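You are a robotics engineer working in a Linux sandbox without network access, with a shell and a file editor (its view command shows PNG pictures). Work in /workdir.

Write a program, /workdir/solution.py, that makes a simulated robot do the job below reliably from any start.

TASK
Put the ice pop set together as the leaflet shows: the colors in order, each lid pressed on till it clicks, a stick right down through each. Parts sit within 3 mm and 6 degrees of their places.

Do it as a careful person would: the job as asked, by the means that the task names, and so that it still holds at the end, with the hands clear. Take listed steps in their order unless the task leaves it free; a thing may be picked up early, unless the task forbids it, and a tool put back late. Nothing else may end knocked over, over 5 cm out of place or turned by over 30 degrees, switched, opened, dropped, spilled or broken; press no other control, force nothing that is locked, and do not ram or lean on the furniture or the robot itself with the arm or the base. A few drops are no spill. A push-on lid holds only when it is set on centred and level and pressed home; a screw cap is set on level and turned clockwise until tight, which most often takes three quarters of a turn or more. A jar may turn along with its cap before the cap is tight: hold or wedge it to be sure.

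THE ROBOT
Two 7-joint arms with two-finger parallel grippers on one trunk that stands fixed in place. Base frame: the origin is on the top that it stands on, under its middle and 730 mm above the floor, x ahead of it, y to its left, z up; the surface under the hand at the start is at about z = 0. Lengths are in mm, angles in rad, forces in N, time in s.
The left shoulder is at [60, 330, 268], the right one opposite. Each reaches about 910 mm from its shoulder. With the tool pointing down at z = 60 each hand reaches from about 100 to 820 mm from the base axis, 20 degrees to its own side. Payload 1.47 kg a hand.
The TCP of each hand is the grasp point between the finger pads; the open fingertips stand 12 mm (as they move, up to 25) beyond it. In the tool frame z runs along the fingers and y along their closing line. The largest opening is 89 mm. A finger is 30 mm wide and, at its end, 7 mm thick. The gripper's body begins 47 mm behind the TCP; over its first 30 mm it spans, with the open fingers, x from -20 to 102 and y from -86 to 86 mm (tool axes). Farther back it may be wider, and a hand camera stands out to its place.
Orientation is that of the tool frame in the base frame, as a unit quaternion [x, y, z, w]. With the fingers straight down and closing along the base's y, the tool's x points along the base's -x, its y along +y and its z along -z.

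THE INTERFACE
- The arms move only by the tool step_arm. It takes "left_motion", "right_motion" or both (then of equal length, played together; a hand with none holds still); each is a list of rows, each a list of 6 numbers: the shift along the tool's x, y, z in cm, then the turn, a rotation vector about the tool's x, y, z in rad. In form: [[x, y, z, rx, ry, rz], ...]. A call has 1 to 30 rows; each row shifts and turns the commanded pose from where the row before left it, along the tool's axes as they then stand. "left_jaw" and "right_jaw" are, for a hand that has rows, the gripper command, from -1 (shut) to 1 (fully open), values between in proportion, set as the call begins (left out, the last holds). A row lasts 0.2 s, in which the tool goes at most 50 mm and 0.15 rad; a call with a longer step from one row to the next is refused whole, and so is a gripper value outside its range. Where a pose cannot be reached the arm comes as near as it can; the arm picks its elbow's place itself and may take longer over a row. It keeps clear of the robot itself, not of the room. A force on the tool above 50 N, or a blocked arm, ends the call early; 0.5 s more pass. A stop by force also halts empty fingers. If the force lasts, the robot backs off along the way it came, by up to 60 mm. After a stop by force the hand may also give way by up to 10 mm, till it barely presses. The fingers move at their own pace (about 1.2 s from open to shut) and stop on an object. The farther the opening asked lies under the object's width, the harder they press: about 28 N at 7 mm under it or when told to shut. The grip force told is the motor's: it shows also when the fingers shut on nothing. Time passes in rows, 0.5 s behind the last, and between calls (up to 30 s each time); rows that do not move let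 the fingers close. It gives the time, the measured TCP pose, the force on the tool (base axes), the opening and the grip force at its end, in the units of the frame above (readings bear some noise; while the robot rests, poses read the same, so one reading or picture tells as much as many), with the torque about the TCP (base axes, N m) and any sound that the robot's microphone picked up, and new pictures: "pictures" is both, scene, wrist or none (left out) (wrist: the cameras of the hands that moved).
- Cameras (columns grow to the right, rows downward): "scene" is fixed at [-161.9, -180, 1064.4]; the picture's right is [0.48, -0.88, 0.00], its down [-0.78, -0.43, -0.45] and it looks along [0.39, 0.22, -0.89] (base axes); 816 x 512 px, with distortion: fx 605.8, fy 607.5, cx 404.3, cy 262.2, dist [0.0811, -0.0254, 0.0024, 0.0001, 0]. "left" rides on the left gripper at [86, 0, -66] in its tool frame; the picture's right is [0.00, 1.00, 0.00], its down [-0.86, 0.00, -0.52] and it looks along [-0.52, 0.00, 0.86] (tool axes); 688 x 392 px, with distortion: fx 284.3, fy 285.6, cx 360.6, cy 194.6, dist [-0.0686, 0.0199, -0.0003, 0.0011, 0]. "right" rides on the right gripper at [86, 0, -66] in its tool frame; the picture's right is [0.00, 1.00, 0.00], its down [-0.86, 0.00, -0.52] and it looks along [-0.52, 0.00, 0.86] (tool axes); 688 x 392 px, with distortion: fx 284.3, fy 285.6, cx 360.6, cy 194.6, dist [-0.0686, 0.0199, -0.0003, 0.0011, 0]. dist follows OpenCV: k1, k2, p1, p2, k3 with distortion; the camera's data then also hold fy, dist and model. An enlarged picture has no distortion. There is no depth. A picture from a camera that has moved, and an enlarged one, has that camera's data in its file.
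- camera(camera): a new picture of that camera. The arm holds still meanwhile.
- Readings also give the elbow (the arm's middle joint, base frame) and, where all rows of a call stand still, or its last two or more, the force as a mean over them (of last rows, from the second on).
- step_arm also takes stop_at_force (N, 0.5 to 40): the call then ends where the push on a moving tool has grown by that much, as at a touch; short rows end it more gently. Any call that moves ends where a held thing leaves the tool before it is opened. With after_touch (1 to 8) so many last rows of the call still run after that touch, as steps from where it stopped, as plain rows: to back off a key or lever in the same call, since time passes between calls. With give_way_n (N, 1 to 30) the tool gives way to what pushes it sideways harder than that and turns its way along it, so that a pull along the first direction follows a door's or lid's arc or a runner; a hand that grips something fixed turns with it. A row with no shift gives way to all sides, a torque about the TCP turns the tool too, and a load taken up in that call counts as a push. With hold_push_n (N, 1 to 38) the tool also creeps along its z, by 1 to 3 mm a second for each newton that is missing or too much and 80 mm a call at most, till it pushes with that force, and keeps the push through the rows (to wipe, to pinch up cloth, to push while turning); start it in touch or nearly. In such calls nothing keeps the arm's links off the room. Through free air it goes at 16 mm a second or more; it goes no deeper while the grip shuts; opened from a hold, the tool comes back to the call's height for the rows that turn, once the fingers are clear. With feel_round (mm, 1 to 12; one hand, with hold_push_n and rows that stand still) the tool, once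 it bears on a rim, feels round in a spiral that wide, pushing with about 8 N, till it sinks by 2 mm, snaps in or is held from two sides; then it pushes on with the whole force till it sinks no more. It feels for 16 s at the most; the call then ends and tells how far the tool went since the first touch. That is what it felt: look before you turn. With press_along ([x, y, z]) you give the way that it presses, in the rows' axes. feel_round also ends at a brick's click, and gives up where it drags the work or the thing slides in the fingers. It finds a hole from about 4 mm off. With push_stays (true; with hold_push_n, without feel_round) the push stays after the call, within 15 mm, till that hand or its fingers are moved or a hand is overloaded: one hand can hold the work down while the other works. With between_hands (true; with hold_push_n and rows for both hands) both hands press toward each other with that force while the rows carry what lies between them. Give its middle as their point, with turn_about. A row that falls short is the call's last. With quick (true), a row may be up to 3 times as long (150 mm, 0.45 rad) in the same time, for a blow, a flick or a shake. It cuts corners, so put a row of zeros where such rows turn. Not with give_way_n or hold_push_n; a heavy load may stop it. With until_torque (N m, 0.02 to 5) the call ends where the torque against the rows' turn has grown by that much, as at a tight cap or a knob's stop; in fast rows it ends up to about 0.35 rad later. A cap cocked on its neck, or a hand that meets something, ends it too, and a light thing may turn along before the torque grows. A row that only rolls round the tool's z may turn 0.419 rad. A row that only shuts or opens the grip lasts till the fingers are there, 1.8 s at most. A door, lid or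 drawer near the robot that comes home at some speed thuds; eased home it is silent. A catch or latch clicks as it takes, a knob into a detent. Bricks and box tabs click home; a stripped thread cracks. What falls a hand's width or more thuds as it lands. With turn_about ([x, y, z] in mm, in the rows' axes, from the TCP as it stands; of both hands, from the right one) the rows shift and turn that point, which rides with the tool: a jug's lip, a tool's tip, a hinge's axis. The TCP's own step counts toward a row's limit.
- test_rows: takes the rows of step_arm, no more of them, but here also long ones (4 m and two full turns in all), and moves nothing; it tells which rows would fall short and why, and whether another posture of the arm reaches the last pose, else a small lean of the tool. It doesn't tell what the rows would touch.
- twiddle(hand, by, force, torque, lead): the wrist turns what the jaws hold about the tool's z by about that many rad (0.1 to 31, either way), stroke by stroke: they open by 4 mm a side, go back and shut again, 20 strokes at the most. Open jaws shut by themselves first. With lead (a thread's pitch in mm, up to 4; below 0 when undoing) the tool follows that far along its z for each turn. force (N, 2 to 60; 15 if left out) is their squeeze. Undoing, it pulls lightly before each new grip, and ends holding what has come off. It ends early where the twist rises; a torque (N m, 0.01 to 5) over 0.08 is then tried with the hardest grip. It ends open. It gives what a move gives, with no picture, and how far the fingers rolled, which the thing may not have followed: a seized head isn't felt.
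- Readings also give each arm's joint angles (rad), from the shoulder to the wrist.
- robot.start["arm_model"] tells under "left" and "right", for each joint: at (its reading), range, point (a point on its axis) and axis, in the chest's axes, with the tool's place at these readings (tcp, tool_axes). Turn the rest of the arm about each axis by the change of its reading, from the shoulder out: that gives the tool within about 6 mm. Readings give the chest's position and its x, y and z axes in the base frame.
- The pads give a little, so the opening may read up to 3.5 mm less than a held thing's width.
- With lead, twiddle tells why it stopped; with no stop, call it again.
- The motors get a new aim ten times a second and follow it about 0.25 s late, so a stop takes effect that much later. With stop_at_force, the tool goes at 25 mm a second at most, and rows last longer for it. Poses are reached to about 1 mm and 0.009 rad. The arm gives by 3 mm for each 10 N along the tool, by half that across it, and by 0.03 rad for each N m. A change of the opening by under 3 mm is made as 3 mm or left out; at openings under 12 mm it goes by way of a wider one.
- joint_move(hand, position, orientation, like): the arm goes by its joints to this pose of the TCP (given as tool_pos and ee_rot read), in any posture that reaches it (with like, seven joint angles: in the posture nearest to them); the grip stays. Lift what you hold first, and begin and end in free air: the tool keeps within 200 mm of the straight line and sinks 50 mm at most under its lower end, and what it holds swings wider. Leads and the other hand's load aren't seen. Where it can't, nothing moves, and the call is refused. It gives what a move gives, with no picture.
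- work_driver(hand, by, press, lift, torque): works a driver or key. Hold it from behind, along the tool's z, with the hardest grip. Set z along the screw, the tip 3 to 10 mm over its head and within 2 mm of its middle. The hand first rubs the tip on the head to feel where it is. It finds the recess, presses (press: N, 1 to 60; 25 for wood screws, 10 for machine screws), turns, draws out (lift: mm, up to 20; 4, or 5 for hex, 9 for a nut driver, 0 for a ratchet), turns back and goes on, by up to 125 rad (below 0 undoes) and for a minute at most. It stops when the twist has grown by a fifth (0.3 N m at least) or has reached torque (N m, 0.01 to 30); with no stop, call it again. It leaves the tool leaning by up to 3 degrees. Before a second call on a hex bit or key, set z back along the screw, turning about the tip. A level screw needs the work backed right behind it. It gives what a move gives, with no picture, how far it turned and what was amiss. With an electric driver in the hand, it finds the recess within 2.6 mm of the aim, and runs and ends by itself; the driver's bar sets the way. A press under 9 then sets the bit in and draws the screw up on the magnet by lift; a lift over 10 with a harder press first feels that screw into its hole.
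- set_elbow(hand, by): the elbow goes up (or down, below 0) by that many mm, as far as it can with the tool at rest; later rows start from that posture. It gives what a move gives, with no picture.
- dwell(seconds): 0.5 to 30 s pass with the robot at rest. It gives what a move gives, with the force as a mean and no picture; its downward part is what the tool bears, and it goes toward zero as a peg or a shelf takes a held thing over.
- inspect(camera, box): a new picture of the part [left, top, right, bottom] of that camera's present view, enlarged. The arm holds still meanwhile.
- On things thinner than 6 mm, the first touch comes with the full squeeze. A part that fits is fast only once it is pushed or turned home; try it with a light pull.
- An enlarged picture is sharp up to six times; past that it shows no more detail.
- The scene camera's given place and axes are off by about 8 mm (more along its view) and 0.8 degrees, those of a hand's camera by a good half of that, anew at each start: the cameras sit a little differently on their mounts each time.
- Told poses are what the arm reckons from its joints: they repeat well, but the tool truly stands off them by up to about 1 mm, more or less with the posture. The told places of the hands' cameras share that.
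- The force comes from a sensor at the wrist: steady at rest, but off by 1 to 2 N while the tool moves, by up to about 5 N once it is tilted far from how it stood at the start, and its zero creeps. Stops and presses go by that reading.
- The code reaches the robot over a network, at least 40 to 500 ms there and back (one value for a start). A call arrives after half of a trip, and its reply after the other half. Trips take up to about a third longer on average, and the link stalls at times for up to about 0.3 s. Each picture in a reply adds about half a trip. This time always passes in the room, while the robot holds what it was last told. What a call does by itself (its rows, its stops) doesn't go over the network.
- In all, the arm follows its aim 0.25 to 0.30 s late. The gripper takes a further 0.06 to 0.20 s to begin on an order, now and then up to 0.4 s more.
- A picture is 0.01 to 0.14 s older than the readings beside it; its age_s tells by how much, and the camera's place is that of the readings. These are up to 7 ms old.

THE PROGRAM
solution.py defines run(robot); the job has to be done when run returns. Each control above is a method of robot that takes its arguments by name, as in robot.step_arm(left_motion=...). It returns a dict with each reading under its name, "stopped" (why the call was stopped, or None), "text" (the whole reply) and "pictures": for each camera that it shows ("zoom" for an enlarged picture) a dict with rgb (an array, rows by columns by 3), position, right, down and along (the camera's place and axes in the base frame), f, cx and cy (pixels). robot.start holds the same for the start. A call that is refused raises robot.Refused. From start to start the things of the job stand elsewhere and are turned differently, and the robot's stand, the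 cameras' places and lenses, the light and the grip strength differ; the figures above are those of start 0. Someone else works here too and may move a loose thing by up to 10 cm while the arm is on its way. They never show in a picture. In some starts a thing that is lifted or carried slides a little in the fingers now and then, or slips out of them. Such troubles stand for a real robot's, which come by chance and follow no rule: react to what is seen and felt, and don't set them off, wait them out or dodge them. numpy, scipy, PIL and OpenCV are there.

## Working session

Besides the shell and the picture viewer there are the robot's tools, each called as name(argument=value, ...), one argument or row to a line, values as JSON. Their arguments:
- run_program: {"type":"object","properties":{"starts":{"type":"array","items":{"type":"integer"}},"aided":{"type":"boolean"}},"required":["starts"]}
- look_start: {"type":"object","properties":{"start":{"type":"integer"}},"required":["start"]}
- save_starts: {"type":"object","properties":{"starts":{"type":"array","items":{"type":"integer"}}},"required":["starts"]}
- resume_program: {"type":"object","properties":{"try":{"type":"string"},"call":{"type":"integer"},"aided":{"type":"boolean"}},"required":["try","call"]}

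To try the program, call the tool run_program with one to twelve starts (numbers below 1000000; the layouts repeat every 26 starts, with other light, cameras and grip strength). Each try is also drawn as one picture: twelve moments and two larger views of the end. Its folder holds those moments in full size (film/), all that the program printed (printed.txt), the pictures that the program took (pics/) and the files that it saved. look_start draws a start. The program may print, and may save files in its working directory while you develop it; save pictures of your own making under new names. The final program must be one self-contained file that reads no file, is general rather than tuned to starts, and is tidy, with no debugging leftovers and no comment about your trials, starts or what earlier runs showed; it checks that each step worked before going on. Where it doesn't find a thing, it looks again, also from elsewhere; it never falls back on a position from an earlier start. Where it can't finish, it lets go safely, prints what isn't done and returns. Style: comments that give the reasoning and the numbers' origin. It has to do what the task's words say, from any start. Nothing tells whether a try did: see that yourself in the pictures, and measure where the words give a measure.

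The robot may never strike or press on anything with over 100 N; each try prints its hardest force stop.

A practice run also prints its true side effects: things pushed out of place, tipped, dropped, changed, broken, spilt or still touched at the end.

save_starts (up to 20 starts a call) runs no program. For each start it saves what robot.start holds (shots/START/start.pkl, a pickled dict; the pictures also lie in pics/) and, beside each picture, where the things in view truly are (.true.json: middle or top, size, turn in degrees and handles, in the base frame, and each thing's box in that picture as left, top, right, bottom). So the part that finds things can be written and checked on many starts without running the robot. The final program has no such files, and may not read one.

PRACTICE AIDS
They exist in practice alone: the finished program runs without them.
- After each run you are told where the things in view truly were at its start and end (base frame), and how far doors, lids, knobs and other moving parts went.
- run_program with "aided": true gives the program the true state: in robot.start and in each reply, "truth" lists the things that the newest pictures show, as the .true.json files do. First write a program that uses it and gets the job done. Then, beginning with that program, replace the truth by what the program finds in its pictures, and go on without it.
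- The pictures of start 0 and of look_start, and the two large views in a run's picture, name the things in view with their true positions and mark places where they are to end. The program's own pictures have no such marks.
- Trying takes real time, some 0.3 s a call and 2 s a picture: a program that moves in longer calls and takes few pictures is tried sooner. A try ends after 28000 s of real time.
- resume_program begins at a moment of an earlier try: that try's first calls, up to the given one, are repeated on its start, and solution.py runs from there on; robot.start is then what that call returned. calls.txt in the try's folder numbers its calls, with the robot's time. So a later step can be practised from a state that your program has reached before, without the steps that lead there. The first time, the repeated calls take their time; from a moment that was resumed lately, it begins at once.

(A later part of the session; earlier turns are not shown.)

```bash
cd /workdir; cat src/h_planning.py
```

```text
# ---------------------------------------------------------------------------------------------
# Planning: which hand takes a part, and how
# ---------------------------------------------------------------------------------------------

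CRUISE = 100.0          # fingertips and loads travel this high, above the loose parts (82 at most)
LID_TIPS_BACK = 40.0    # a lid let go on its edge at this lean settles upright; by its shape, up to 64


class Grip:
    """A way to hold a part that has that lean (and spin about its own z): where it is that wide, at
    that point of it. The fingers' lowest corner comes depth mm below the point. A tilted hand reaches
    nearer or farther, but has less of its pads on the part. With shy, the point lies that share of
    the way over to their foremost corner, which keeps them back from a column that the part stands
    against. A fallen part is taken with the hand tilted one way and set upright with it tilted the
    other, so half its lean is the best tilt. A tight grip only lifts it out of a tight place."""

    def __init__(self, width, point, depth, tilt, yaw=0.0, lean=0.0, spin=0.0, cost=0.0, shy=0.0,
                 slant=0.0, tight=False):
        self.width, self.tilt, self.lean, self.tight = width, tilt, lean, tight
        self.opening = min(width + (8 if tight else 16), WIDEST)
        self.pinch = np.r_[0.0, 0.0, point][-3:]
        # These grips serve under the robot's shoulder, so their way up has to slant.
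        self.slant = 0.7 if shy or (abs(tilt) > 40 and not lean) else slant
        self.cost = cost + abs(abs(tilt) - (0 if tight else lean / 2)) / 2 + 40 * self.slant + 10 * shy
        sin, cos = np.sin(np.radians(tilt)), np.cos(np.radians(tilt))
        # The point lies on the pads, as far from their ends as from one of their sides.
        inset = depth / (cos + abs(sin))
        across = np.sign(sin) * (15 - inset) * (1 - 2 * shy)
        rest = frame(pitch=lean) @ frame(yaw=spin)
        self.tool = (inverse(rest) @ tool_down(carry(rest, self.pinch), yaw, tilt)
                     @ frame((across, 0, inset - fingertip_reach(width))))

    def fits(self, gap):
        """The opening reads up to 3.5 mm under a held thing's width."""
        return max(self.width - 4.5, 2) < gap < self.width + 2


def way_up(tool, slant):
    """A hand's way for each mm of height, along its pads. On a slant a tilted hand also draws back."""
    ahead, across = tool[:3, 2] * (1, 1, 0), tool[:3, 1]
    way = UP - slant * ahead / max(np.linalg.norm(ahead), 0.3)
    if abs(across[2]) > 0.1:
        way -= (way @ across) * across
    return way / max(way[2], 0.3)


def grips(width, point, depth, tilts=(0, 15, -15, 23, -23, 30, -30, 45, 60), **how):
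    return [Grip(width, point, depth, tilt, **how) for tilt in tilts]


# With its camera upward a hand can tilt by 65 degrees over the table, with it downward by 35.
GRIPS = {
    STAND: (grips(12, 54, 12, yaw=90) + grips(56, 57, 12, cost=6)
            + grips(12, (0, 20, 54), 9, (30, 45, 60), yaw=90, shy=1)
            + grips(12, (0, 20, 54), 9, (-30, -45), yaw=-90, shy=1)
            + grips(56, 57, 8, (30, -30, 45, -45, 60), shy=1)
            + grips(56, 50, 5.5, (0, 30, 45, 60), lean=FALLEN[STAND][0])
            + grips(56, 30, 5.5, (0, 30, 45, 60), yaw=180, lean=FALLEN[STAND][0], cost=15)
            + grips(12, (0, -14, 50), 12, (0, 45, 60), lean=90, spin=-90)),      # on its narrow side
    PLATE: (grips(56, 5, 3.5, [0])
            + grips(56, 7.5, 3, (0, 20, -20), cost=8)               # when it lies askew on something
            + grips(56, (45, 0, 7.5), 3, (0, 20, -20), cost=30)),
    MOLD: (grips(37, 74, 6.5)                   # by the neck, which stays above the plate
           + grips(43, 64, 8, (30, -30, 45, -45, 60), shy=1)
           + grips(43, 64, 14, (0, 22, 37, 52), lean=FALLEN[MOLD][0])
           + grips(43, 64, 14, (0, 30, 50), yaw=180, lean=FALLEN[MOLD][0], cost=15)
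           + grips(30, 20, 9, (-35, -42), yaw=180, lean=180, shy=1)),
    LID: (grips(16, 18.5, 6)                    # by the chimney; the tips press on the deck
          + grips(44.3, 10, 1.6, (30, -30), shy=0.5, cost=30)
          + grips(44.3, 6, 9, (0, 65), lean=FALLEN[LID][0])
          + grips(44.3, 6, 9, (0, -35), yaw=180, lean=FALLEN[LID][0])
          + grips(44.3, 6, 7, [20], lean=180)),
    STICK: (grips(6, STICK_LENGTH - 15, 10, (0, 15, -15, 30, -30))
            + grips(6, STICK_LENGTH - 25, 2.2, (30, 45, 60), lean=90)
            + grips(6, STICK_LENGTH / 2, 2.2, (0, 30, 60), lean=90)),
}


def tight_grips(lean, *holds, yaws=(0, 180)):
    """Tight grips for each (width, point, depth), from both sides, also for under the rack."""
    tilts = (0, 15, 30, 45, 60, -15, -30)
    return [Grip(*hold, tilt, yaw, lean, slant=slant, tight=True)
            for hold, yaw, slant, tilt in itertools.product(holds, yaws, (0, 0.7, 1.5), tilts)]


# Anywhere along the part, or from end to end; an upright stand by one of its pegs.
TIGHT_GRIPS = {
    STAND: (tight_grips(FALLEN[STAND][0], (56, 4, 8), (56, 30, 6.5), (56, 62, 4.5))
            + tight_grips(FALLEN[STAND][0], (82, (0, -PEG_Y, 41), 6.2), (82, (0, PEG_Y, 41), 6.2),
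                          yaws=(90, 270))
            + tight_grips(0, (7, (0, PEG_Y, 76), 6), yaws=range(0, 360, 45))),
    PLATE: [],
    MOLD: (tight_grips(FALLEN[MOLD][0], (27.5, 6, 7), (32, 35, 7), (43, 70, 7))
           + tight_grips(FALLEN[MOLD][0], (80, 40, 6), yaws=(90, 270))
           + tight_grips(180, (27.5, 6, 7), yaws=[0])),
    LID: (tight_grips(FALLEN[LID][0], (44.3, 6, 5)) + tight_grips(180, (44.3, 6, 5), yaws=[0])
          + tight_grips(90, (LID_DECK, (-18, 0, 6), 5), yaws=(90, 270))),
    STICK: tight_grips(90, *((6, STICK_LENGTH - back, 2.2) for back in (5, 25, 45, STICK_LENGTH / 2))),
}


class Seat:
    """Where a part goes: at offset from the middle of its supports, depth mm after it enters.
    A seat without supports is a spot on the table; there it may be let go in another pose."""

    def __init__(self, supports, offset, depth=0.0, slanted=None):
        self.supports, self.offset, self.depth, self.slanted = supports, offset, depth, slanted

    @property
    def pose(self):
        if len(self.supports) == 2:
            first, second = (support.pose[:3, 3] for support in self.supports)
            x, y, _ = second - first
            return frame((first + second) / 2, np.degrees(np.arctan2(y, x))) @ self.offset
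        return self.supports[0].pose @ self.offset if self.supports else self.offset

    @property
    def release(self):
        return self.pose if self.slanted is None else self.slanted

    @property
    def rise(self):
        """From seated to the height at which the part arrives."""
        return max(CRUISE - self.pose[2, 3], self.depth + 35) if self.supports else CRUISE


def spot_for(part, place, lean):
    """A seat on the table for a part that is let go with that lean."""
    release = place @ part.shape.lying(lean)
    return Seat([], place @ part.shape.lying(0), slanted=release) if lean < 45 else Seat([], release)


# Which hand takes the part with which grip from which pose, and how the tool stands at both ends.
Plan = collections.namedtuple("Plan", "cost arm grip start pick place seat", defaults=(None, None))


class Planner(Survey):
    """Plans how a part gets to its seat."""

    def __init__(self, robot):
        super().__init__(robot)
        self.failed = []            # (arm, tool pose) that did not work

    def approach(self, arm, grip, part, pose, rise, but=(), slant=0.0):
        """The cost and tool pose of the best way to come down on a part that lies so, of those
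        that its symmetry allows."""
        tools = np.array([pose @ frame(yaw=turn) @ grip.tool
                          for turn in np.arange(0, 360, part.shape.period or 15)])
        tools = [tool for tool in tools if tool[2, 2] < -0.3 and abs(tool[2, 1]) < 0.35 + 0.25 * grip.tight
                 and not any(who is arm and distance(tool, bad) < 25 and angle_between(tool, bad) < 20
                             for who, bad in self.failed)]
        if not tools:
            return np.inf, None
        joints, reached = self.reach(arm, [shifted(tool, height * way_up(tool, slant)) for tool in tools
                                           for height in (0, 15, rise / 2, rise)])
        joints, reached = joints.reshape(-1, 4, 7), reached.reshape(-1, 4).all(1)
        reached &= abs(np.diff(joints, axis=1)).max((1, 2)) < 0.8
        if not reached.any():
            return np.inf, None
        tools, joints, kin = np.array(tools)[reached], joints[reached], arm.kinematics
        room = self.room(arm, grip.opening, [part, *but], floor=0.0)
        clear = room.clearance(joints.reshape(-1, 7), True).reshape(-1, 4)
        if slant:
            laden = self.room(arm, grip.width, [part], load_balls(part.shape, inverse(grip.tool)), floor=0.0)
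            clear[:, 2] = np.minimum(clear[:, 2], laden.clearance(joints[:, 2]))
        slack = np.minimum(joints - kin.low, kin.high - joints).min((1, 2))
        costs = (np.where(clear.min(1) > 2, np.maximum(20 - clear, 0).sum(1) / 2, np.inf)
                 + 40 * np.maximum(0.3 - slack, 0) + 20 * np.maximum(1.1 - joints[..., 3].min(1), 0)
                 + 40 * abs(tools[:, 2, 1]) + abs(joints[:, 0, 6] - arm.joints[6]) / 4)
        for k in costs.argsort()[:np.isfinite(costs).sum()]:
            # The plate is thin enough to lie between those four heights.
            between = np.linspace(joints[k, :-1], joints[k, 1:], 6)[1:-1].reshape(-1, 7)
            if clear[k].min() > 20 or room.clearance(between, True).min() > 1:
                return costs[k], tools[k]
        return np.inf, None

    def comes_free(self, part, pose, up):
        """Whether the part passes everything on that way up, but for what it stands in."""
        points = carry(pose, np.linspace(part.shape.corners, part.shape.middle, 6))
        others = [thing for thing in self.known(part) + self.fixed
                  if Solids([thing]).distance(points, 1).min() > -4]
        gaps = Solids(others).distance(np.array([points + height * up for height in range(0, 100, 5)]), 1)
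        return gaps.min() > min(gaps[0].min(), 0) - 2.5

    def ways_to(self, part, pose, tight=False):
        """The first half of a plan for each way to take the part from that pose, best first."""
        starts = [pose]
        if part.shape is STICK and lean_of(pose) > 45:      # either end may become its top
            starts.append(restated(STICK, pose, reverse=True))
        choices = GRIPS[part.shape] + (TIGHT_GRIPS[part.shape] if tight else [])
        ways = []
        for start, arm, grip in itertools.product(starts, self.arms, choices):
            if abs(lean_of(start) - grip.lean) < 75:
                cost, tool = self.approach(arm, grip, part, start, CRUISE, slant=grip.slant)
                if np.isfinite(cost) and (pose is not part.pose or part.former is None
                                          or self.comes_free(part, start, way_up(tool, grip.slant))):
                    ways.append(Plan(cost + grip.cost, arm, grip, start, tool))
        return sorted(ways, key=lambda way: way.cost)

    def approach_seat(self, arm, grip, part, seat):
        """Like approach, for the seat. A part that lay on its side is first stood on the table, to be
        taken anew where the camera sees it well; a stick alone cannot stand. A slanting grip is a last
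        resort for a seat, and so is a tilted one for a lid, which level fingertips press most evenly."""
        pressed = part.shape is LID and bool(seat.supports)
        if seat.supports and ((grip.lean and part.shape is not STICK) or (pressed and grip.width > 16)):
            return np.inf, None
        cost, tool = self.approach(arm, grip, part, seat.release, seat.rise, seat.supports * pressed)
        return cost + 80 * bool(seat.supports and grip.slant) + 60 * bool(pressed and grip.tilt), tool

    def plan(self, part, ways, seat):
        """The best plan to take the part to the seat in one of these ways; None if there is none."""
        best = None
        for way in ways:
            if not (best and best.cost < way.cost):
                cost, place = self.approach_seat(way.arm, way.grip, part, seat)
                if way.cost + cost < (best.cost if best else np.inf):
                    best = way._replace(cost=way.cost + cost, place=place, seat=seat)
        return best

    def free_spots(self, part, lean=0.0):
        """Seats on the table with room round them, those nearest to the part and tray first."""
        spots = grid(range(-100, 640, 30), range(-660, 661, 30), [0])
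        yaws = np.arange(0, 360 if lean > 10 else part.shape.period or 1, 45)
        # Its footprint is taken for a row of discs.
        half = abs(carry(part.shape.lying(lean), part.shape.corners)).max(0) * (1, 1, 0)
        radius = half[:2].min()
        spine = np.linspace(-1, 1, 1 + 2 * int(half.max() / radius))[:, None] * np.maximum(half - radius, 0)
        discs = spots[:, None, None] + [carry(frame(15 * UP, yaw), spine) for yaw in yaws]
        room = Solids(self.known(part) + self.fixed).distance(discs, radius + 70)
        for normal, place, _ in self.sides:
            room = np.minimum(room, place - discs @ normal - 30)
        room = room.min(2) - radius
        detour = sum(np.linalg.norm(spots - thing.pose[:3, 3], axis=1) for thing in (part, self.tray))
        chosen = []
        for k in np.argsort(detour / 8 - np.minimum(room.max(1), 70)):
            if room[k].max() > 25 and all(np.linalg.norm(spots[k] - spots[other]) > 60 for other in chosen):
                chosen.append(k)
        return [spot_for(part, frame(spots[k], yaw), lean) for k in chosen[:25] for yaw in yaws[room[k] > 25]]

    def route(self, part, seat):
        """The next move toward the seat; None if there is none. Where no one grip serves both
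        ends, that is a move to a free spot from which another grip, or the other hand, goes on.
        A part that cannot be set upright from where it lies is first laid down elsewhere."""
        ways = self.ways_to(part, part.pose)
        best = self.plan(part, ways, seat)
        lowest = best.cost if best else np.inf
        upright = LID_TIPS_BACK if part.shape is LID and lean_of(part.pose) > 75 else 0
        leans = [upright] * (part.shape is not STICK)
        if part.shape is STICK or lean_of(part.pose) > 10:
            leans += FALLEN[part.shape][:1]
        for lean in leans if ways else ():
            for count, stop in enumerate(self.free_spots(part, lean) if lean == upright or not best else ()):
                if lowest < 40 + 4 * count:
                    break
                goal = seat
                if lean != upright and part.shape is not STICK:
                    goal = spot_for(part, stop.pose @ inverse(part.shape.lying(lean)), upright)
                first = self.plan(part, ways, stop)
                second = first and self.plan(part, self.ways_to(part, stop.pose), goal)
                if second and first.cost + second.cost + 30 < lowest:
                    best, lowest = first, first.cost + second.cost + 30
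        return best

    def clear_away(self, thing, parts):
        """A plan that takes the thing out into the open, away from these parts, and lays it down
        as it lay or in the nearest way that it can rest; None if there is none."""
        ways = self.ways_to(thing, thing.pose, tight=True)
        now = lean_of(thing.pose)
        rest = min([0] + FALLEN[thing.shape], key=lambda lean: abs(lean - now))
        for lean in [rest] + [now] * int(min(now, 3 * abs(now - rest)) > 45) if ways else ():
            for spot in self.free_spots(thing, lean):
                if min(distance(spot.pose, part.pose) for part in parts) > 130 + thing.shape.radius:
                    if plan := self.plan(thing, ways, spot):
                        return plan
        return None

    def neighbours(self, parts):
        """These parts and the loose ones near them, the nearest first."""
        nearness = {thing: min(distance(thing.pose, part.pose) for part in parts) for thing in self.known()
                    if thing.shape in FALLEN and not (thing.seated or thing.base)}
        return [thing for thing in sorted(nearness, key=nearness.get)
                if nearness[thing] < 100 + thing.shape.radius]
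```

```bash
cd /workdir; cat src/k_job.py; cat src/i_handling.py
```

```text
# ---------------------------------------------------------------------------------------------
# The job
# ---------------------------------------------------------------------------------------------

LID_ON_MOLD = 71.0      # the height of a clicked lid's edge on its mold
MOLD_FLOOR = 4.0
MOVES = 12              # the most that one part is given, with relays and mishaps
# The plate's play on the pegs and a mold's in the plate add up to nearly 4 mm. Of the 3 mm allowed,
# the stick's play in the lid takes 0.5 and the measure's doubt as much again.
CENTRED = 1.7


class Assembly(Handler):
    """Works through the leaflet."""

    def steps(self):
        """The leaflet's steps, each as a list of (part, seat)."""
        yield [(stand, Seat([self.tray], frame((x, 0, TRAY_FLOOR)), SOCKET_TOP - TRAY_FLOOR))
               for stand, x in zip(self.stands, (-SOCKET_X, SOCKET_X))]
        yield [(self.plate, Seat(self.stands, frame(STAND_TOP * UP), PEG_TOP - STAND_TOP))]
        if self.plate.pose[:3, 0] @ self.tray.pose[:3, 0] < 0:
            self.plate.pose = self.plate.pose @ frame(yaw=180)
        hung = PLATE_TOP - COLLAR_UNDERSIDE
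        yield [(mold, Seat([self.plate], frame((PITCH * (k - 2), 0, hung)), COLLAR_UNDERSIDE))
               for k, mold in enumerate(self.molds)]
        yield [(lid, Seat([mold], frame(LID_ON_MOLD * UP), MOLD_TOP - LID_ON_MOLD))
               for lid, mold in zip(self.lids, self.molds)]
        below = LID_ON_MOLD - MOLD_FLOOR
        yield [(stick, Seat([lid], frame(-below * UP), LID_TOP + below))
               for stick, lid in zip(self.sticks, self.lids)]

    def still_to_do(self):
        """What is left of the first step that is not done."""
        left = ([(part, seat) for part, seat in step if not part.seated] for step in self.steps())
        return next(filter(None, left), [])

    def next_move(self, to_do):
        """(part, plan). What has fallen into the tray comes first, as it may be in the others' way.
        A part that cannot go on from where it is is taken out into the open. Where that cannot be
        done, ways that have failed are tried again, and then its neighbours moved."""
        parts = [part for part, _ in to_do]
        while True:
            for part, seat in sorted(to_do, key=lambda pair: not self.in_tray(pair[0])):
                if plan := self.route(part, seat) or (self.in_tray(part) and self.clear_away(part, [part])):
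                    return part, plan
            stuck = [part for part in parts if not self.ways_to(part, part.pose)]
            for thing in stuck if self.failed else self.neighbours(parts):
                if plan := self.clear_away(thing, parts):
                    return thing, plan
            if not self.failed:
                raise Blocked(f"no hand can take the {parts[0].name} to its place")
            self.failed.clear()

    def move(self, part, plan):
        """One move of a part. After a mishap the hand is emptied and the things are found again,
        so that the next move starts from what is truly there."""
        note("PLAN", part.name, plan.arm.hand, "tilt", plan.grip.tilt, "width", plan.grip.width, "cost", plan.cost, "relay" * (not plan.seat.supports), plan.pick, plan.place)
        arm, tool = plan.arm, plan.pick
        try:
            self.pick(part, plan)
            tool = plan.place
            self.place(part, plan)
        except Trouble as trouble:
            note("TROUBLE", trouble)
            lost = [trouble.thing] if isinstance(trouble, Missing) else []
            if not isinstance(trouble, Dropped):
                self.failed.append((arm, tool))
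            if arm.load:
                lost.append(part)
                with contextlib.suppress(Dropped):
                    self.put_aside(arm)
            self.let_go(arm, arm.gap + 10 * isinstance(trouble, Dropped))
            if isinstance(trouble, Dropped) and distance(part.pose, part.former) < 40:
                part.pose, lost = part.former, []       # it has hardly left its place; the next look tells
            for thing in lost:
                self.find_again(thing)
        checkpoint(self, part.name)

    def assemble(self):
        self.floor = CRUISE - 15
        self.stands.sort(key=lambda stand: carry(inverse(self.tray.pose), stand.middle)[0])
        moves = collections.Counter()
        while to_do := self.still_to_do():
            part, plan = self.next_move(to_do)
            moves[part] += 1
            if moves[part] > MOVES:
                raise Trouble(f"the {part.name} would not go into its place")
            self.move(part, plan)
        self.centre_molds()

    def measure_set(self):
        """The way from each lid to its place over the tray. Lids and tray are measured in the same
        pictures, one picture at a time, so that the arm's errors cancel."""
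        places = np.array([(PITCH * (k - 2), 0) for k in range(len(self.lids))])
        for arm in sorted(self.arms, key=lambda arm: arm.parked):
            sums, weights = np.zeros(places.shape), np.zeros(len(places))
            for view in self.circle(arm, self.tray):
                (tray, trust), *lids = [
                    fit([view], thing, Solids(self.known(thing)), (3, 3, 0, 0, 0, bool(thing.shape.period)))
                    for thing in (self.tray, *self.lids)]
                weight = smoothstep(np.minimum([share for _, share in lids], trust), GOOD_FIT, 0.8)
                sums += weight[:, None] * [(inverse(tray) @ pose)[:2, 3] for pose, _ in lids]
                weights += weight
            if weights.min() > 1:
                note("SEEN", arm.hand, *(sums / weights[:, None] - places), weights)
                return (places - sums / weights[:, None]) @ self.tray.pose[:3, :2].T
        raise Trouble("the finished set could not be measured")

    def centre_molds(self):
        """Pressing lids and feeding sticks in shifts the molds within their play. Each that is too
        far off is taken by its lid's chimney, with the stick between the fingers, and moved back."""
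        for rounds_left in range(6, -1, -1):
            off = [(k, way) for k, way in enumerate(self.measure_set()) if np.linalg.norm(way) > CENTRED]
            if not off:
                return
            for k, way in off if rounds_left else ():
                with contextlib.suppress(Trouble):      # the next measure tells what has come of it
                    # Each nudge drags the plate, and with it the other molds, along by about a tenth.
                    self.nudge(self.lids[k], self.molds[k], way / (0.9 + 0.1 * len(off)))
            checkpoint(self, "nudge")
        raise Trouble("off their middles: " + ", ".join(
            f"the {self.molds[k].name} by {np.linalg.norm(way):.1f} mm" for k, way in off))

    def nudge(self, lid, mold, way):
        options = [(*self.approach(arm, grip, lid, lid.pose, CRUISE, [mold]), arm, grip)
                   for arm in self.arms for grip in GRIPS[LID] if not (grip.lean or grip.slant)]
        cost, tool, arm, grip = min(options, key=lambda each: each[0] + 10 * each[2].parked + each[3].cost)
        if not np.isfinite(cost):
            raise Blocked(f"no hand can get at the {lid.name}")
        try:
            self.grasp(lid, Plan(cost, arm, grip, lid.pose, tool), RACK_TOP)
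            lid.pose = shifted(lid.pose, way)
            goal = lid.pose @ inverse(lid.grip)
            for _ in range(4):
                if np.linalg.norm((goal - arm.pose)[:2, 3]) > 0.4:
                    self.glide(arm, goal, pause=2)
            note("NUDGE", lid.name, arm.hand, way, "left", (goal - arm.pose)[:3, 3], "force", arm.force)
        except Blocked:
            self.failed.append((arm, tool))
            raise
        finally:
            self.let_go(arm, grip.opening, RACK_TOP)

    def withdraw(self):
        """Empties the hands and takes them away from the set."""
        for arm in sorted(self.arms, key=lambda arm: not arm.load):
            with contextlib.suppress(Trouble):
                if arm.load:
                    self.put_aside(arm)
                self.park(arm)


# ---------------------------------------------------------------------------------------------
# Handling: measuring a part and its seat, picking it up and setting it in
# ---------------------------------------------------------------------------------------------

GOOD_FIT = 0.4          # share of a part's edge found in the picture; wrong places stay under 0.3
TOUCH = 5.0             # N; the force sensor errs by up to 3 N while the tool moves
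SLIDE = 14.0            # the most that a part is taken to have slid down in the hand unseen
SIDEWAYS_GIVE = 0.15    # mm/N, the arm's give across the tool
# A part that meets the rim of its seat is tried again at these offsets, times the width of the range
# in which it goes in. They reach farthest along the hand's heading, where the camera judges worst.
PROBES = np.array([(0, 0, 0), (1, 0, 0), (-1, 0, 0), (0, 0.7, 0), (0, -0.7, 0), (2, 0, 0), (-2, 0, 0)])
CATCH = {STAND: 2.5, PLATE: 2.0, MOLD: 6.0, LID: 1.3, STICK: 3.0}


def landmarks(thing, near):
    """Points on the thing's edges; on a large thing only those close to that point."""
    loops = [loop for _, loop in thing.shape.marks] + [thing.shape.corners]
    points = carry(thing.pose, np.vstack(loops))
    if thing.shape.radius > 100:
        points = points[np.linalg.norm((points - near)[:, :2], axis=1) < 70]
    return points[::1 + len(points) // 60]


def lowest_point(tool, gap):
    return finger_shape(gap).bottom(tool)


class Handler(Planner):
    """Moves one part at a time."""

    # Measuring ---------------------------------------------------------------------------------

    def visible(self, arm, pose, thing, points):
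        """The share of these points of the thing that the camera sees with the tool at that pose."""
        view = arm.view.with_gap(arm.gap).from_tool(pose)
        others = self.known(thing, arm.load) + self.fixed
        held = [arm.load.at(pose @ arm.load.grip)] if arm.load else []
        seen = view.sees(points, Solids(others + held), 6)
        # A stick has no outline against another.
        alike = Solids([other for other in self.sticks if other in others and thing.shape is STICK])
        return (seen & ~alike.hide(points, 2 * points - view.eye, margin=5)).mean()

    def backdrop(self, arm, pose):
        """The share of the load's outline that has bare table behind it with the tool at that pose."""
        eye = (pose @ TOOL_TO_CAMERA)[:3, 3]
        corners = carry(pose @ arm.load.grip, arm.load.shape.corners[::3])
        points = np.linspace(corners, corners.mean(0), 3).reshape(-1, 3)
        ground = eye + (points - eye) * eye[2] / np.maximum(eye[2] - points[:, 2:], 40)
        hidden = Solids(self.known(arm.load) + self.fixed).hide(ground * (1, 1, 0), eye, 10, margin=12)
        return ((self.overhang(ground) == 0) & ~hidden).mean()

    def vantages(self, arm, pose, worth):
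        """Takes the hand to the place near that pose that is worth the most, and then to two others
        if asked. The tool keeps its direction, so that the arm errs there much as at the pose."""
        heading = frame(yaw=yaw_of(pose) + 180)[:3, :3]
        shifts = grid((-100, -50, 0, 35, 70, 110), (0, -70, 70), (0, 50, 110))
        poses = np.array([shifted(pose, heading @ shift) for shift in shifts])
        joints, reached = self.reach(arm, poses)
        load = load_balls(arm.load.shape, arm.load.grip) if arm.load else ()
        clear = self.room(arm, arm.gap, load=load).clearance(joints)
        merits = np.full(len(poses), -np.inf)
        for k in np.flatnonzero(reached & (clear > 4)):
            merits[k] = worth(poses[k]) - np.linalg.norm(shifts[k]) / 700 - max(14 - clear[k], 0) / 40
        for _ in range(3):
            best = merits.argmax()
            if not np.isfinite(merits[best]):
                return
            note("vantage", shifts[best], merits[best], clear[best])
            merits[np.linalg.norm(shifts - shifts[best], axis=1) < 60] = -np.inf
            try:
                self.go(arm, poses[best])
            except Blocked:
                continue
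            yield

    def observe(self, arm, pose, thing, points):
        """Measures a resting thing from that pose, or from as near it as shows these points."""
        trouble = Blocked(f"the {arm.hand} hand cannot get a view of the {thing.name}")
        for _ in self.vantages(arm, pose, lambda tool: min(self.visible(arm, tool, thing, points), 0.85)):
            if self.measure_resting(arm, thing, points):
                return
            trouble = Missing(thing)
        raise trouble

    def measure(self, arm, thing, points, trials, about):
        """Fits the thing to an enlarged picture of these points; None if it is not there. A trial
        is (handicap, spread): one picture leaves some motions open, so an unlikely one has to fit
        clearly better."""
        view = self.zoom(arm, points, 12)
        others = Solids(self.known(thing) + self.links(arm))
        # A part that has fallen into the tray lies in the rack's shade, and shows less of its edge.
        best, lead = None, GOOD_FIT - 0.1 * self.in_tray(thing)
        for handicap, spread in trials if view else ():
            if lead < 1 - handicap:
                keep_case(view, thing, self.known(thing), spread, about)
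                pose, share = fit([view], thing, others, spread, about)
                if thing.shape is STICK:    # the block's grain passes for up to 0.7 of one, but is darker
                    share -= 0.35 * (1 - painted(view, thing.at(pose), others))
                note("measure", thing.name, "share", share, "pose", pose, "change", inverse(about) @ pose @ inverse(thing.pose) @ about)
                keep(view, thing.at(pose), self.known(thing))
                if share - handicap > lead:
                    best, lead = pose, share - handicap
        return best

    def measure_resting(self, arm, thing, points):
        """Measures a thing that rests on the table or in the rack, so that its height is known.
        Tells whether it is there."""
        standing = lean_of(thing.pose) < 10
        turn = 1.0 if thing.shape.radius > 100 else 2.5 * (bool(thing.shape.period) or not standing)
        lean = 1.5 * (thing.shape is STICK and standing)        # sticks stand loosely in their holes
        about = frame(points[points[:, 2] > np.median(points[:, 2]) - 1].mean(0), yaw_of(thing.pose))
        # The narrow trial is for faint edges next to strong ones, which draw the wide one away.
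        pose = self.measure(arm, thing, points, [(0, (4, 4, 0.3, lean, lean, turn)),
                                                 (0.1, (1, 1, 0.3, lean / 2, lean / 2, turn / 2))], about)
        # The plate's holes repeat, so a close look cannot tell how far it has been moved.
        if pose is None or (thing is self.plate and distance(pose, thing.pose) > 8):
            return False
        thing.pose = shifted(pose, (thing.pose[2, 3] - pose[2, 3]) * UP)
        return True

    def measure_load(self, arm, grip, near):
        """Finds how the part lies in the hand. The pads centre it and square it up between them,
        but it can slide and swing along them, downward above all. Edges behind it would pass for
        its own, so it is held over bare table for that."""
        part = arm.load
        turn = 0.7 * bool(part.shape.period)
        swing = {PLATE: 0.6, STICK: 2.0}.get(part.shape, 1.0)
        drop = 0.5 if part.shape is STICK else 6.0      # a stick's slide looks like a swing; a touch tells
        trials = [(0, (0.8, 0.5, drop, 0.4, swing, turn)), (0.1, (3, 0.5, drop, 0.4, 4 * swing, turn)),
                  (0.15, (6, 0.5, 6, 0.4, 10 * swing, turn))]
        for _ in self.vantages(arm, near, lambda tool: self.backdrop(arm, tool)):
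            self.check_load(arm, grip)
            pose = self.measure(arm, part, carry(part.pose, part.shape.corners), trials,
                                frame(carry(part.pose, grip.pinch), yaw_of(arm.pose)))
            if pose is not None:
                part.pose, part.grip = pose, inverse(arm.pose) @ pose
                return
        raise Trouble(f"the {part.name} does not lie in the hand as it should")

    def check_load(self, arm, grip):
        if not grip.fits(arm.gap):
            raise Trouble(f"the {arm.hand} hand has no proper hold of the {arm.load.name}")

    # Moving near things ------------------------------------------------------------------------

    def align(self, arm, pose):
        """Goes to the pose, and takes up what the arm falls short of it."""
        if not self.glide(arm, pose, stride=20.0, pause=2):
            raise Blocked(f"the {arm.hand} arm was stopped: {self.readings['stopped']}")
        if distance(arm.pose, pose) > 3 or angle_between(arm.pose, pose) > 2:
            raise Blocked(f"the {arm.hand} hand did not get to {np.round(pose[:3, 3])}")
        if np.linalg.norm(arm.pose[:2, 3] - pose[:2, 3]) > 0.7:
            self.glide(arm, pose, pause=2)

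    def lower(self, arm, pose):
        """Straight down to the pose, or until it touches something; tells by how much it is short
        of the pose. A true touch stops the hand twice at the same height. The stop comes 0.3 s late,
        so the second try goes at half the pace."""
        height, stride = np.inf, 5.0
        while height - arm.pose[2, 3] > 1:
            height = arm.pose[2, 3]
            if self.glide(arm, pose, stride=stride, stop_at_force=TOUCH):
                break
            stride = 2.5
        return arm.pose[2, 3] - pose[2, 3]

    def raise_hand(self, arm, by, slant=0.0):
        self.glide(arm, shifted(arm.pose, by * way_up(arm.pose, slant)), stride=15.0, pause=2)

    def press(self, arm, force):
        """Presses straight down until a click or that force, and eases off. The arm gives sideways
        under a load, which would drag the rack along, so the push grows in small steps, each of
        which takes that back."""
        def step(down):
            aim = shifted(line, (arm.pose[2, 3] - down - line[2, 3]) * UP)
            self.glide(arm, shifted(aim, SIDEWAYS_GIVE * (arm.force - zero) * (1, 1, 0)), pause=2)
            return (arm.force - zero)[2]

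        line, zero = arm.pose, arm.force * (1, 1, 0)
        push = 0.0
        for _ in range(30):
            if self.clicked or push > force:
                break
            push = step(1.5)
        for _ in range(20):
            if push < 3:
                break
            push = step(-2.0)

    # Moving a part -----------------------------------------------------------------------------

    def grasp(self, part, plan, top):
        """Comes down on the part from above that height and shuts the jaws on it."""
        arm, grip, part.pose = plan.arm, plan.grip, plan.start
        hold = inverse(part.pose) @ plan.pick
        tips = lowest_point(plan.pick, grip.width)
        over = top + 6 - tips
        hover = max(over + 30, CRUISE + 10 - tips)
        up = way_up(plan.pick, grip.slant)
        self.set_jaws(arm, grip.opening)
        self.observe(arm, shifted(plan.pick, hover * up), part, landmarks(part, part.middle))
        target = part.pose @ hold
        self.travel(arm, shifted(target, hover * up))
        if not self.can_glide(arm, target, shifted(target, CRUISE * up)):
            raise Blocked(f"the {arm.hand} hand cannot get down to the {part.name}")
        self.align(arm, shifted(target, over * up))
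        # The last look comes from just above it: it may have been moved meanwhile.
        points = landmarks(part, part.middle)
        if self.visible(arm, arm.pose, part, points) > 0.4:
            if not self.measure_resting(arm, part, points):
                raise Missing(part)
            target = part.pose @ hold
            if distance(arm.pose, shifted(target, over * up)) > 2:
                self.align(arm, shifted(target, over * up))
        # A lying stick is so thin that the fingertips have to feel for what it lies on.
        feel = 2.0 * (part.shape is STICK and grip.lean > 0)
        short = self.lower(arm, shifted(target, -feel * UP))
        if short > 2 + feel:
            raise Blocked(f"the fingers met something on their way down to the {part.name}")
        if feel and self.readings["stopped"]:
            self.raise_hand(arm, 0.8)
        self.glide(arm, gap=0, pause=2)
        if not grip.fits(arm.gap):
            self.glide(arm, gap=grip.opening, pause=2)
            raise Blocked(f"the fingers did not shut on the {part.name} as they should")
        part.grip = inverse(arm.pose) @ part.pose
        # Shutting has pushed it to the middle between the pads.
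        part.grip[1, 3] -= carry(part.grip, grip.pinch)[1]

    def pick(self, part, plan):
        self.grasp(part, plan, part.shape.top(part.pose))
        plan.arm.load, part.former = part, part.pose
        self.raise_hand(plan.arm, CRUISE, plan.grip.slant)
        part.base = None
        self.check_load(plan.arm, plan.grip)

    def seated_tool(self, arm, seat):
        """The tool's pose with its load in the seat, turned as little as its symmetry allows."""
        part = arm.load
        turn = yaw_of(inverse(seat.release) @ part.pose)
        if part.shape.period:
            turn -= wrapped(turn, part.shape.period)
        return seat.release @ frame(yaw=turn) @ inverse(part.grip)

    def insert(self, part, plan, probes):
        """Measures the supports with the hand that brings the part, and sets the part in."""
        arm, seat = plan.arm, plan.seat
        above = shifted(plan.place, seat.rise * UP)
        for support in seat.supports:
            self.observe(arm, above, support, landmarks(support, seat.pose[:3, 3]))
        self.measure_load(arm, plan.grip, above)
        target = self.seated_tool(arm, seat)
        self.travel(arm, shifted(target, seat.rise * UP))
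        if not self.can_glide(arm, target):
            raise Blocked(f"the {arm.hand} hand cannot take the {part.name} down")
        for offset in CATCH[part.shape] * PROBES[:probes if seat.supports else 1]:
            aim = shifted(target, carry(frame(yaw=yaw_of(target)), offset))
            self.align(arm, shifted(aim, (seat.depth + SLIDE) * UP))
            self.clicked = False    # the touch alone may already snap a lid on
            short = self.lower(arm, shifted(aim, -8 * UP)) - 8
            note("touch", part.name, "off", arm.pose[:3, 3] - target[:3, 3])
            self.check_load(arm, plan.grip)
            # On a rim or a peg it stops at least 6 mm short; a stick, 58 mm.
            if -4 < short < (SLIDE if part.shape is STICK else 4):
                if part.shape is LID and seat.supports:
                    self.press(arm, 35)
                    if not self.clicked:
                        raise Misfit(f"the {part.name} did not click")
                return
            slide = short - seat.depth
            if -5 < slide <= 2.5:       # it is on the rim, or on the bevel inside that
                self.raise_hand(arm, 6)
                continue
            if part.shape is STICK and seat.supports and short > SLIDE:
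                slide = self.sound(arm, shifted(aim, (seat.depth + LID_DECK - LID_TOP) * UP))
            elif slide < 0:
                break
            # It has slid down in the hand by that much, and needs another look.
            part.grip = inverse(arm.pose) @ shifted(part.pose, -slide * UP)
            break
        raise Misfit(f"the {part.name} does not go into its place")

    def sound(self, arm, level):
        """How far a stick has slid down in the hand. With the tool at that level its tip should
        meet the lid's deck, which it feels for 15 mm aside, between the chimney and the edge."""
        beside = level @ frame((0, 15, 0))
        self.raise_hand(arm, max(level[2, 3] + 35 - arm.pose[2, 3], 15))
        self.align(arm, shifted(beside, (arm.pose[2, 3] - beside[2, 3]) * UP))
        slide = self.lower(arm, shifted(beside, -20 * UP)) - 20
        note("sound", slide)
        return slide * bool(self.readings["stopped"])

    def place(self, part, plan):
        arm, seat = plan.arm, plan.seat
        for probes in (1, 3, len(PROBES)):
            try:
                self.insert(part, plan, probes)
                break
            except (Misfit, Missing) as trouble:
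                if probes == len(PROBES) or not arm.load:
                    raise
                note("TROUBLE in place", trouble)
                self.raise_load(arm, seat.pose[2, 3] + seat.rise)
                if isinstance(trouble, Missing):
                    self.find_again(trouble.thing)
                    plan = plan._replace(place=self.approach_seat(arm, plan.grip, part, seat)[1])
                    if plan.place is None or not (trouble.thing.seated or trouble.thing is self.tray):
                        raise Blocked(f"the {arm.hand} hand no longer reaches the place of the {part.name}")
        self.let_go(arm, plan.grip.width + 10)
        part.pose = frame((*part.pose[:2, 3], seat.pose[2, 3]), yaw_of(part.pose), lean_of(seat.pose))
        if seat.supports:
            part.seated, part.base = True, self.tray
        points = landmarks(part, part.middle)
        if not (self.visible(arm, arm.pose, part, points) > 0.4 and self.measure_resting(arm, part, points)):
            self.observe(arm, arm.pose, part, points)
        note("placed", part.name, "off seat", inverse(seat.pose) @ part.pose, "in tray", inverse(self.tray.pose) @ part.pose)
        # One picture hardly tells how far away a stick is; once in its lid, it stands where that does.
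        astray = seat.supports and distance(part.pose, seat.pose) > (20 if part.shape is STICK else 8)
        if astray or (seat.supports and part.shape is STICK):
            part.pose = seat.pose
        if astray:
            raise Missing(part)

    def raise_load(self, arm, level):
        """Straight up, until the load's lowest point is at that level."""
        self.raise_hand(arm, max(level - arm.load.shape.bottom(arm.load.pose), 0))

    def let_go(self, arm, gap, top=0.0):
        """Opens the jaws, and goes straight up until the fingers are clear of what they held."""
        top = arm.load.shape.top(arm.load.pose) if arm.load else top
        arm.load = None
        self.glide(arm, gap=gap, pause=2)
        self.raise_hand(arm, max(max(top + 35, CRUISE + 10) - lowest_point(arm.pose, gap), 0))

    def put_aside(self, arm):
        """Sets the load down by feel, however it lies in the hand: on a free spot if the hand gets
        to one, else where it is."""
        part = arm.load
        self.raise_load(arm, RACK_TOP)
        height = arm.pose[2, 3] - part.shape.bottom(part.pose)
        room = self.room(arm, arm.gap + 20, floor=0.0)
        for spot, turn in itertools.product(self.free_spots(part, lean_of(part.pose)), (0, 180)):
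            # The hand keeps its tilt, and turns the part as the spot has it.
            tool = frame(yaw=yaw_of(spot.pose) + turn - yaw_of(part.pose)) @ shifted(arm.pose, -part.middle)
            tool = shifted(tool, carry(spot.pose, part.shape.middle))
            tool[2, 3] = height
            joints, reached = self.reach(arm, [tool, shifted(tool, CRUISE * UP)])
            if reached.all() and room.clearance(joints, True).min() > 2:
                with contextlib.suppress(Blocked):
                    self.go(arm, shifted(tool, CRUISE * UP))
                    break
        down = min(arm.pose[2, 3] - height + 25, lowest_point(arm.pose, arm.gap) - 2)
        self.lower(arm, shifted(arm.pose, -down * UP))
        self.let_go(arm, arm.gap + 20)
```

```bash
cd /workdir; ls runs/051_start95 | head -50; cat runs/051_start95/printed.txt | cut -c1-200 | tail -60
```

```text
calls.txt
cases
cp_105.pkl
cp_137.pkl
cp_165.pkl
cp_212.pkl
cp_255.pkl
cp_285.pkl
film
film.png
fits
log.txt
pics
printed.txt
solution.py
survey.pkl
 "solution.py", line 2386, in assemble
    part, plan = self.next_move(to_do)
                 ~~~~~~~~~~~~~~^^^^^^^
  File "solution.py", line 2353, in next_move
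    raise Blocked(f"no hand can take the {parts[0].name} to its place")
<run_path>.Blocked: no hand can take the rack plate to its place
```

```bash
cd /workdir; python tmp/sm.py 051_start95 | cut -c1-220 | tail -40; grep -n "" runs/051_start95/log.txt | cut -c1-200 | sed -n '1,60p'
```

```text
051_start95:  cal:plate 4 0.98 cal:plate 4 0.97 survey#105 a<30! a< rP> [#188 rack plate DROP] oM>~ [#222 orange mold missing] oM>~
  END #285 <run_path>.Blocked: no hand can take the rack plate to its place
  low: id stand 0.49/0.28; id rack plate 0.49/0.18; id stand 0.42/0.48
   t 561.3 cpu 146
1:   #1 t=2.5 step_ l [436.4, 384.0, 359.6] F [-0.1, 0.0, 0.0] gap 9.4 q [-0.78, -0.38, 0.51, 1.99, 0.18, 1.5, 2.82] {'left_jaw': -0.7747747747747747}  
2:   #2 camera left 
3:   #3 t=5.1 step_ r [382.8, -76.4, 360.0] F [0.3, 0.1, -0.3] gap 10.1 q [0.73, -0.22, -0.06, 1.89, -0.01, 1.48, -2.47] {'right_jaw': -0.7747747747747747}  
4:   #4 camera right 
5:   #5 t=8.6 joint r [416.8, -380.7, 429.7] F [0.2, 0.1, 0.0] gap 10.1 q [-0.08, -0.33, -0.04, 1.79, -0.01, 1.69, -1.64]   
6:   #6 t=10.4 joint r [233.1, -570.4, 491.1] F [-0.1, 0.0, -0.1] gap 10.1 q [-0.92, -0.44, -0.02, 1.69, 0.0, 1.9, -0.82]   
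7:   #7 t=13.1 joint r [22.0, -546.3, 540.1] F [-0.1, 0.2, -0.3] gap 10.1 q [-1.73, -0.56, -0.01, 1.59, -0.01, 2.11, 0.01]   
8:   #8 t=15.6 joint l [503.6, 193.2, 368.9] F [0.0, 0.2, -0.1] gap 9.4 q [-0.01, -0.28, 0.26, 2.0, 0.09, 1.13, 1.4]   
9:   #9 t=18.1 joint l [442.2, -52.3, 375.3] F [0.1, 0.0, 0.3] gap 9.4 q [0.75, -0.19, 0.03, 2.03, 0.0, 0.75, -0.0]   
10:   #11 camera left 
11:   #12 t=22.5 joint l [441.8, -51.9, 374.5] F [-0.3, 0.3, -0.2] gap 9.4 q [0.57, 0.29, -0.03, 1.33, 0.54, 1.65, -1.8]   
12:   #14 camera left 
13:   #15 t=27.0 joint l [446.0, 226.4, 374.6] F [-0.4, 0.2, 0.1] gap 9.4 q [0.26, -0.68, -0.0, 2.42, -0.0, 0.86, 0.0]   
14:   #17 camera left 
15:   #18 t=29.8 joint l [460.3, 330.1, 374.7] F [-0.2, -0.1, 0.1] gap 9.4 q [0.0, -0.68, -0.0, 2.42, 0.0, 0.86, -0.0]   
16:   #20 camera left 
17:   #21 t=34.4 joint l [210.0, 590.0, 399.5] F [-0.2, 0.3, -0.4] gap 9.4 q [-1.02, -0.56, -0.02, 2.06, -0.0, 1.64, 0.01]   
18:   #22 t=37.1 joint r [284.3, -511.0, 489.1] F [0.0, -0.1, -0.2] gap 10.1 q [-0.85, -0.44, 0.02, 1.69, 0.17, 1.95, -0.64]   
19:   #23 t=39.8 joint r [389.8, -216.6, 434.0] F [0.2, 0.3, -0.1] gap 10.1 q [0.09, -0.31, -0.01, 1.78, 0.34, 1.79, -1.27]   
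20:   #24 t=42.5 joint r [163.8, 55.6, 375.2] F [0.4, 0.4, 0.3] gap 10.1 q [0.97, -0.19, 0.02, 1.89, 0.52, 1.62, -1.91]   
21:   #26 camera right 
22:   #27 t=46.0 joint r [259.8, 17.0, 375.1] F [0.1, 0.6, 0.3] gap 10.1 q [0.74, -0.19, 0.0, 1.89, 0.51, 1.62, -1.91]   
23:   #29 camera right 
24:   #30 t=52.8 joint r [460.0, -329.5, 375.3] F [0.2, 0.3, -0.4] gap 10.1 q [0.27, -0.19, 0.03, 1.89, -0.5, 1.62, 1.89]   
25:   #32 camera right 
26:   #33 t=56.5 joint r [311.6, -397.1, 375.4] F [0.4, 0.3, -0.3] gap 10.1 q [0.19, -0.62, 0.02, 2.22, -0.48, 1.78, 1.99]   
27:   #35 camera right 
28:fits 0.70 [546.3, 95.1, 0.1, 0.6, 30.0, -0.0] 0.35
29:identify leaflet 0.68 0.35 [546.3, 95.1, 0.1, 0.6, 30.0, -0.0]
30:fits 0.76 [306.0, -20.4, -0.0, -85.1, -0.0, 0.0] 0.20
31:identify tray 0.75 0.20 [306.0, -20.4, -0.0, -85.1, -0.0, 0.0]
32:fits 0.68 [471.1, -280.5, -0.0, 67.7, -0.0, -0.0] 0.26
33:identify stick block 0.67 0.26 [471.1, -280.5, -0.0, 67.7, -0.0, -0.0]
34:fits 0.50 [468.5, -15.1, -0.0, 95.3, 0.0, 0.0] 0.12
35:not identified rack plate 0.48 [468.5, -15.1, -0.0, 95.3, 0.0, 0.0]
36:fits 0.62 [345.1, 423.8, 0.0, -0.0, -0.0, -0.0] 0.40
37:identify red mold 0.58 0.40 [345.1, 423.8, 0.0, -0.0, -0.0, -0.0]
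38:fits 0.62 [184.9, -20.7, 0.0, -0.0, 0.0, 0.0] 0.32
39:identify orange mold 0.59 0.32 [184.9, -20.7, 0.0, -0.0, 0.0, 0.0]
40:fits 0.69 [268.9, 193.9, 0.0, 0.0, 0.0, -0.0] 0.36
41:identify yellow mold 0.66 0.36 [268.9, 193.9, 0.0, 0.0, 0.0, -0.0]
42:fits 0.68 [257.7, 345.6, 0.0, -0.0, 0.0, -0.0] 0.52
43:identify green mold 0.64 0.52 [257.7, 345.6, 0.0, -0.0, 0.0, -0.0]
44:fits 0.64 [164.1, 180.8, 0.0, -0.0, 0.0, -0.0] 0.42
45:identify purple mold 0.59 0.42 [164.1, 180.8, 0.0, -0.0, 0.0, -0.0]
46:fits 0.65 [305.8, -319.1, 0.0, 0.0, -0.0, 0.0] 0.36
47:identify red lid 0.63 0.36 [305.8, -319.1, 0.0, 0.0, -0.0, 0.0]
48:fits 0.58 [150.7, -446.6, 0.0, 0.0, 0.0, -0.0] 0.42
49:identify orange lid 0.55 0.42 [150.7, -446.6, 0.0, 0.0, 0.0, -0.0]
50:fits 0.62 [201.5, -286.8, 0.0, -0.0, 0.0, -0.0] 0.17
51:identify yellow lid 0.61 0.17 [201.5, -286.8, 0.0, -0.0, 0.0, -0.0]
52:fits 0.61 [180.9, -222.6, 0.0, 0.0, 0.0, -0.0] 0.18
53:identify green lid 0.60 0.18 [180.9, -222.6, 0.0, 0.0, 0.0, -0.0]
54:fits 0.63 [169.7, -357.2, 0.0, -0.0, 0.0, 0.0] 0.41
55:identify purple lid 0.61 0.41 [169.7, -357.2, 0.0, -0.0, 0.0, 0.0]
56:fits 0.51 [476.5, 234.2, -0.0, 56.4, 0.0, 0.0] 0.28
57:identify stand 0.49 0.28 [476.5, 234.2, -0.0, 56.4, 0.0, 0.0]
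58:not identified stand 0.17 [463.2, 225.3, 0.0, 52.2, 0.0, 0.0]
59:fits 0.50 [467.2, -15.9, -0.0, 95.1, 0.0, 0.0] 0.11
60:not identified rack plate 0.48 [467.2, -15.9, -0.0, 95.1, 0.0, 0.0]
```

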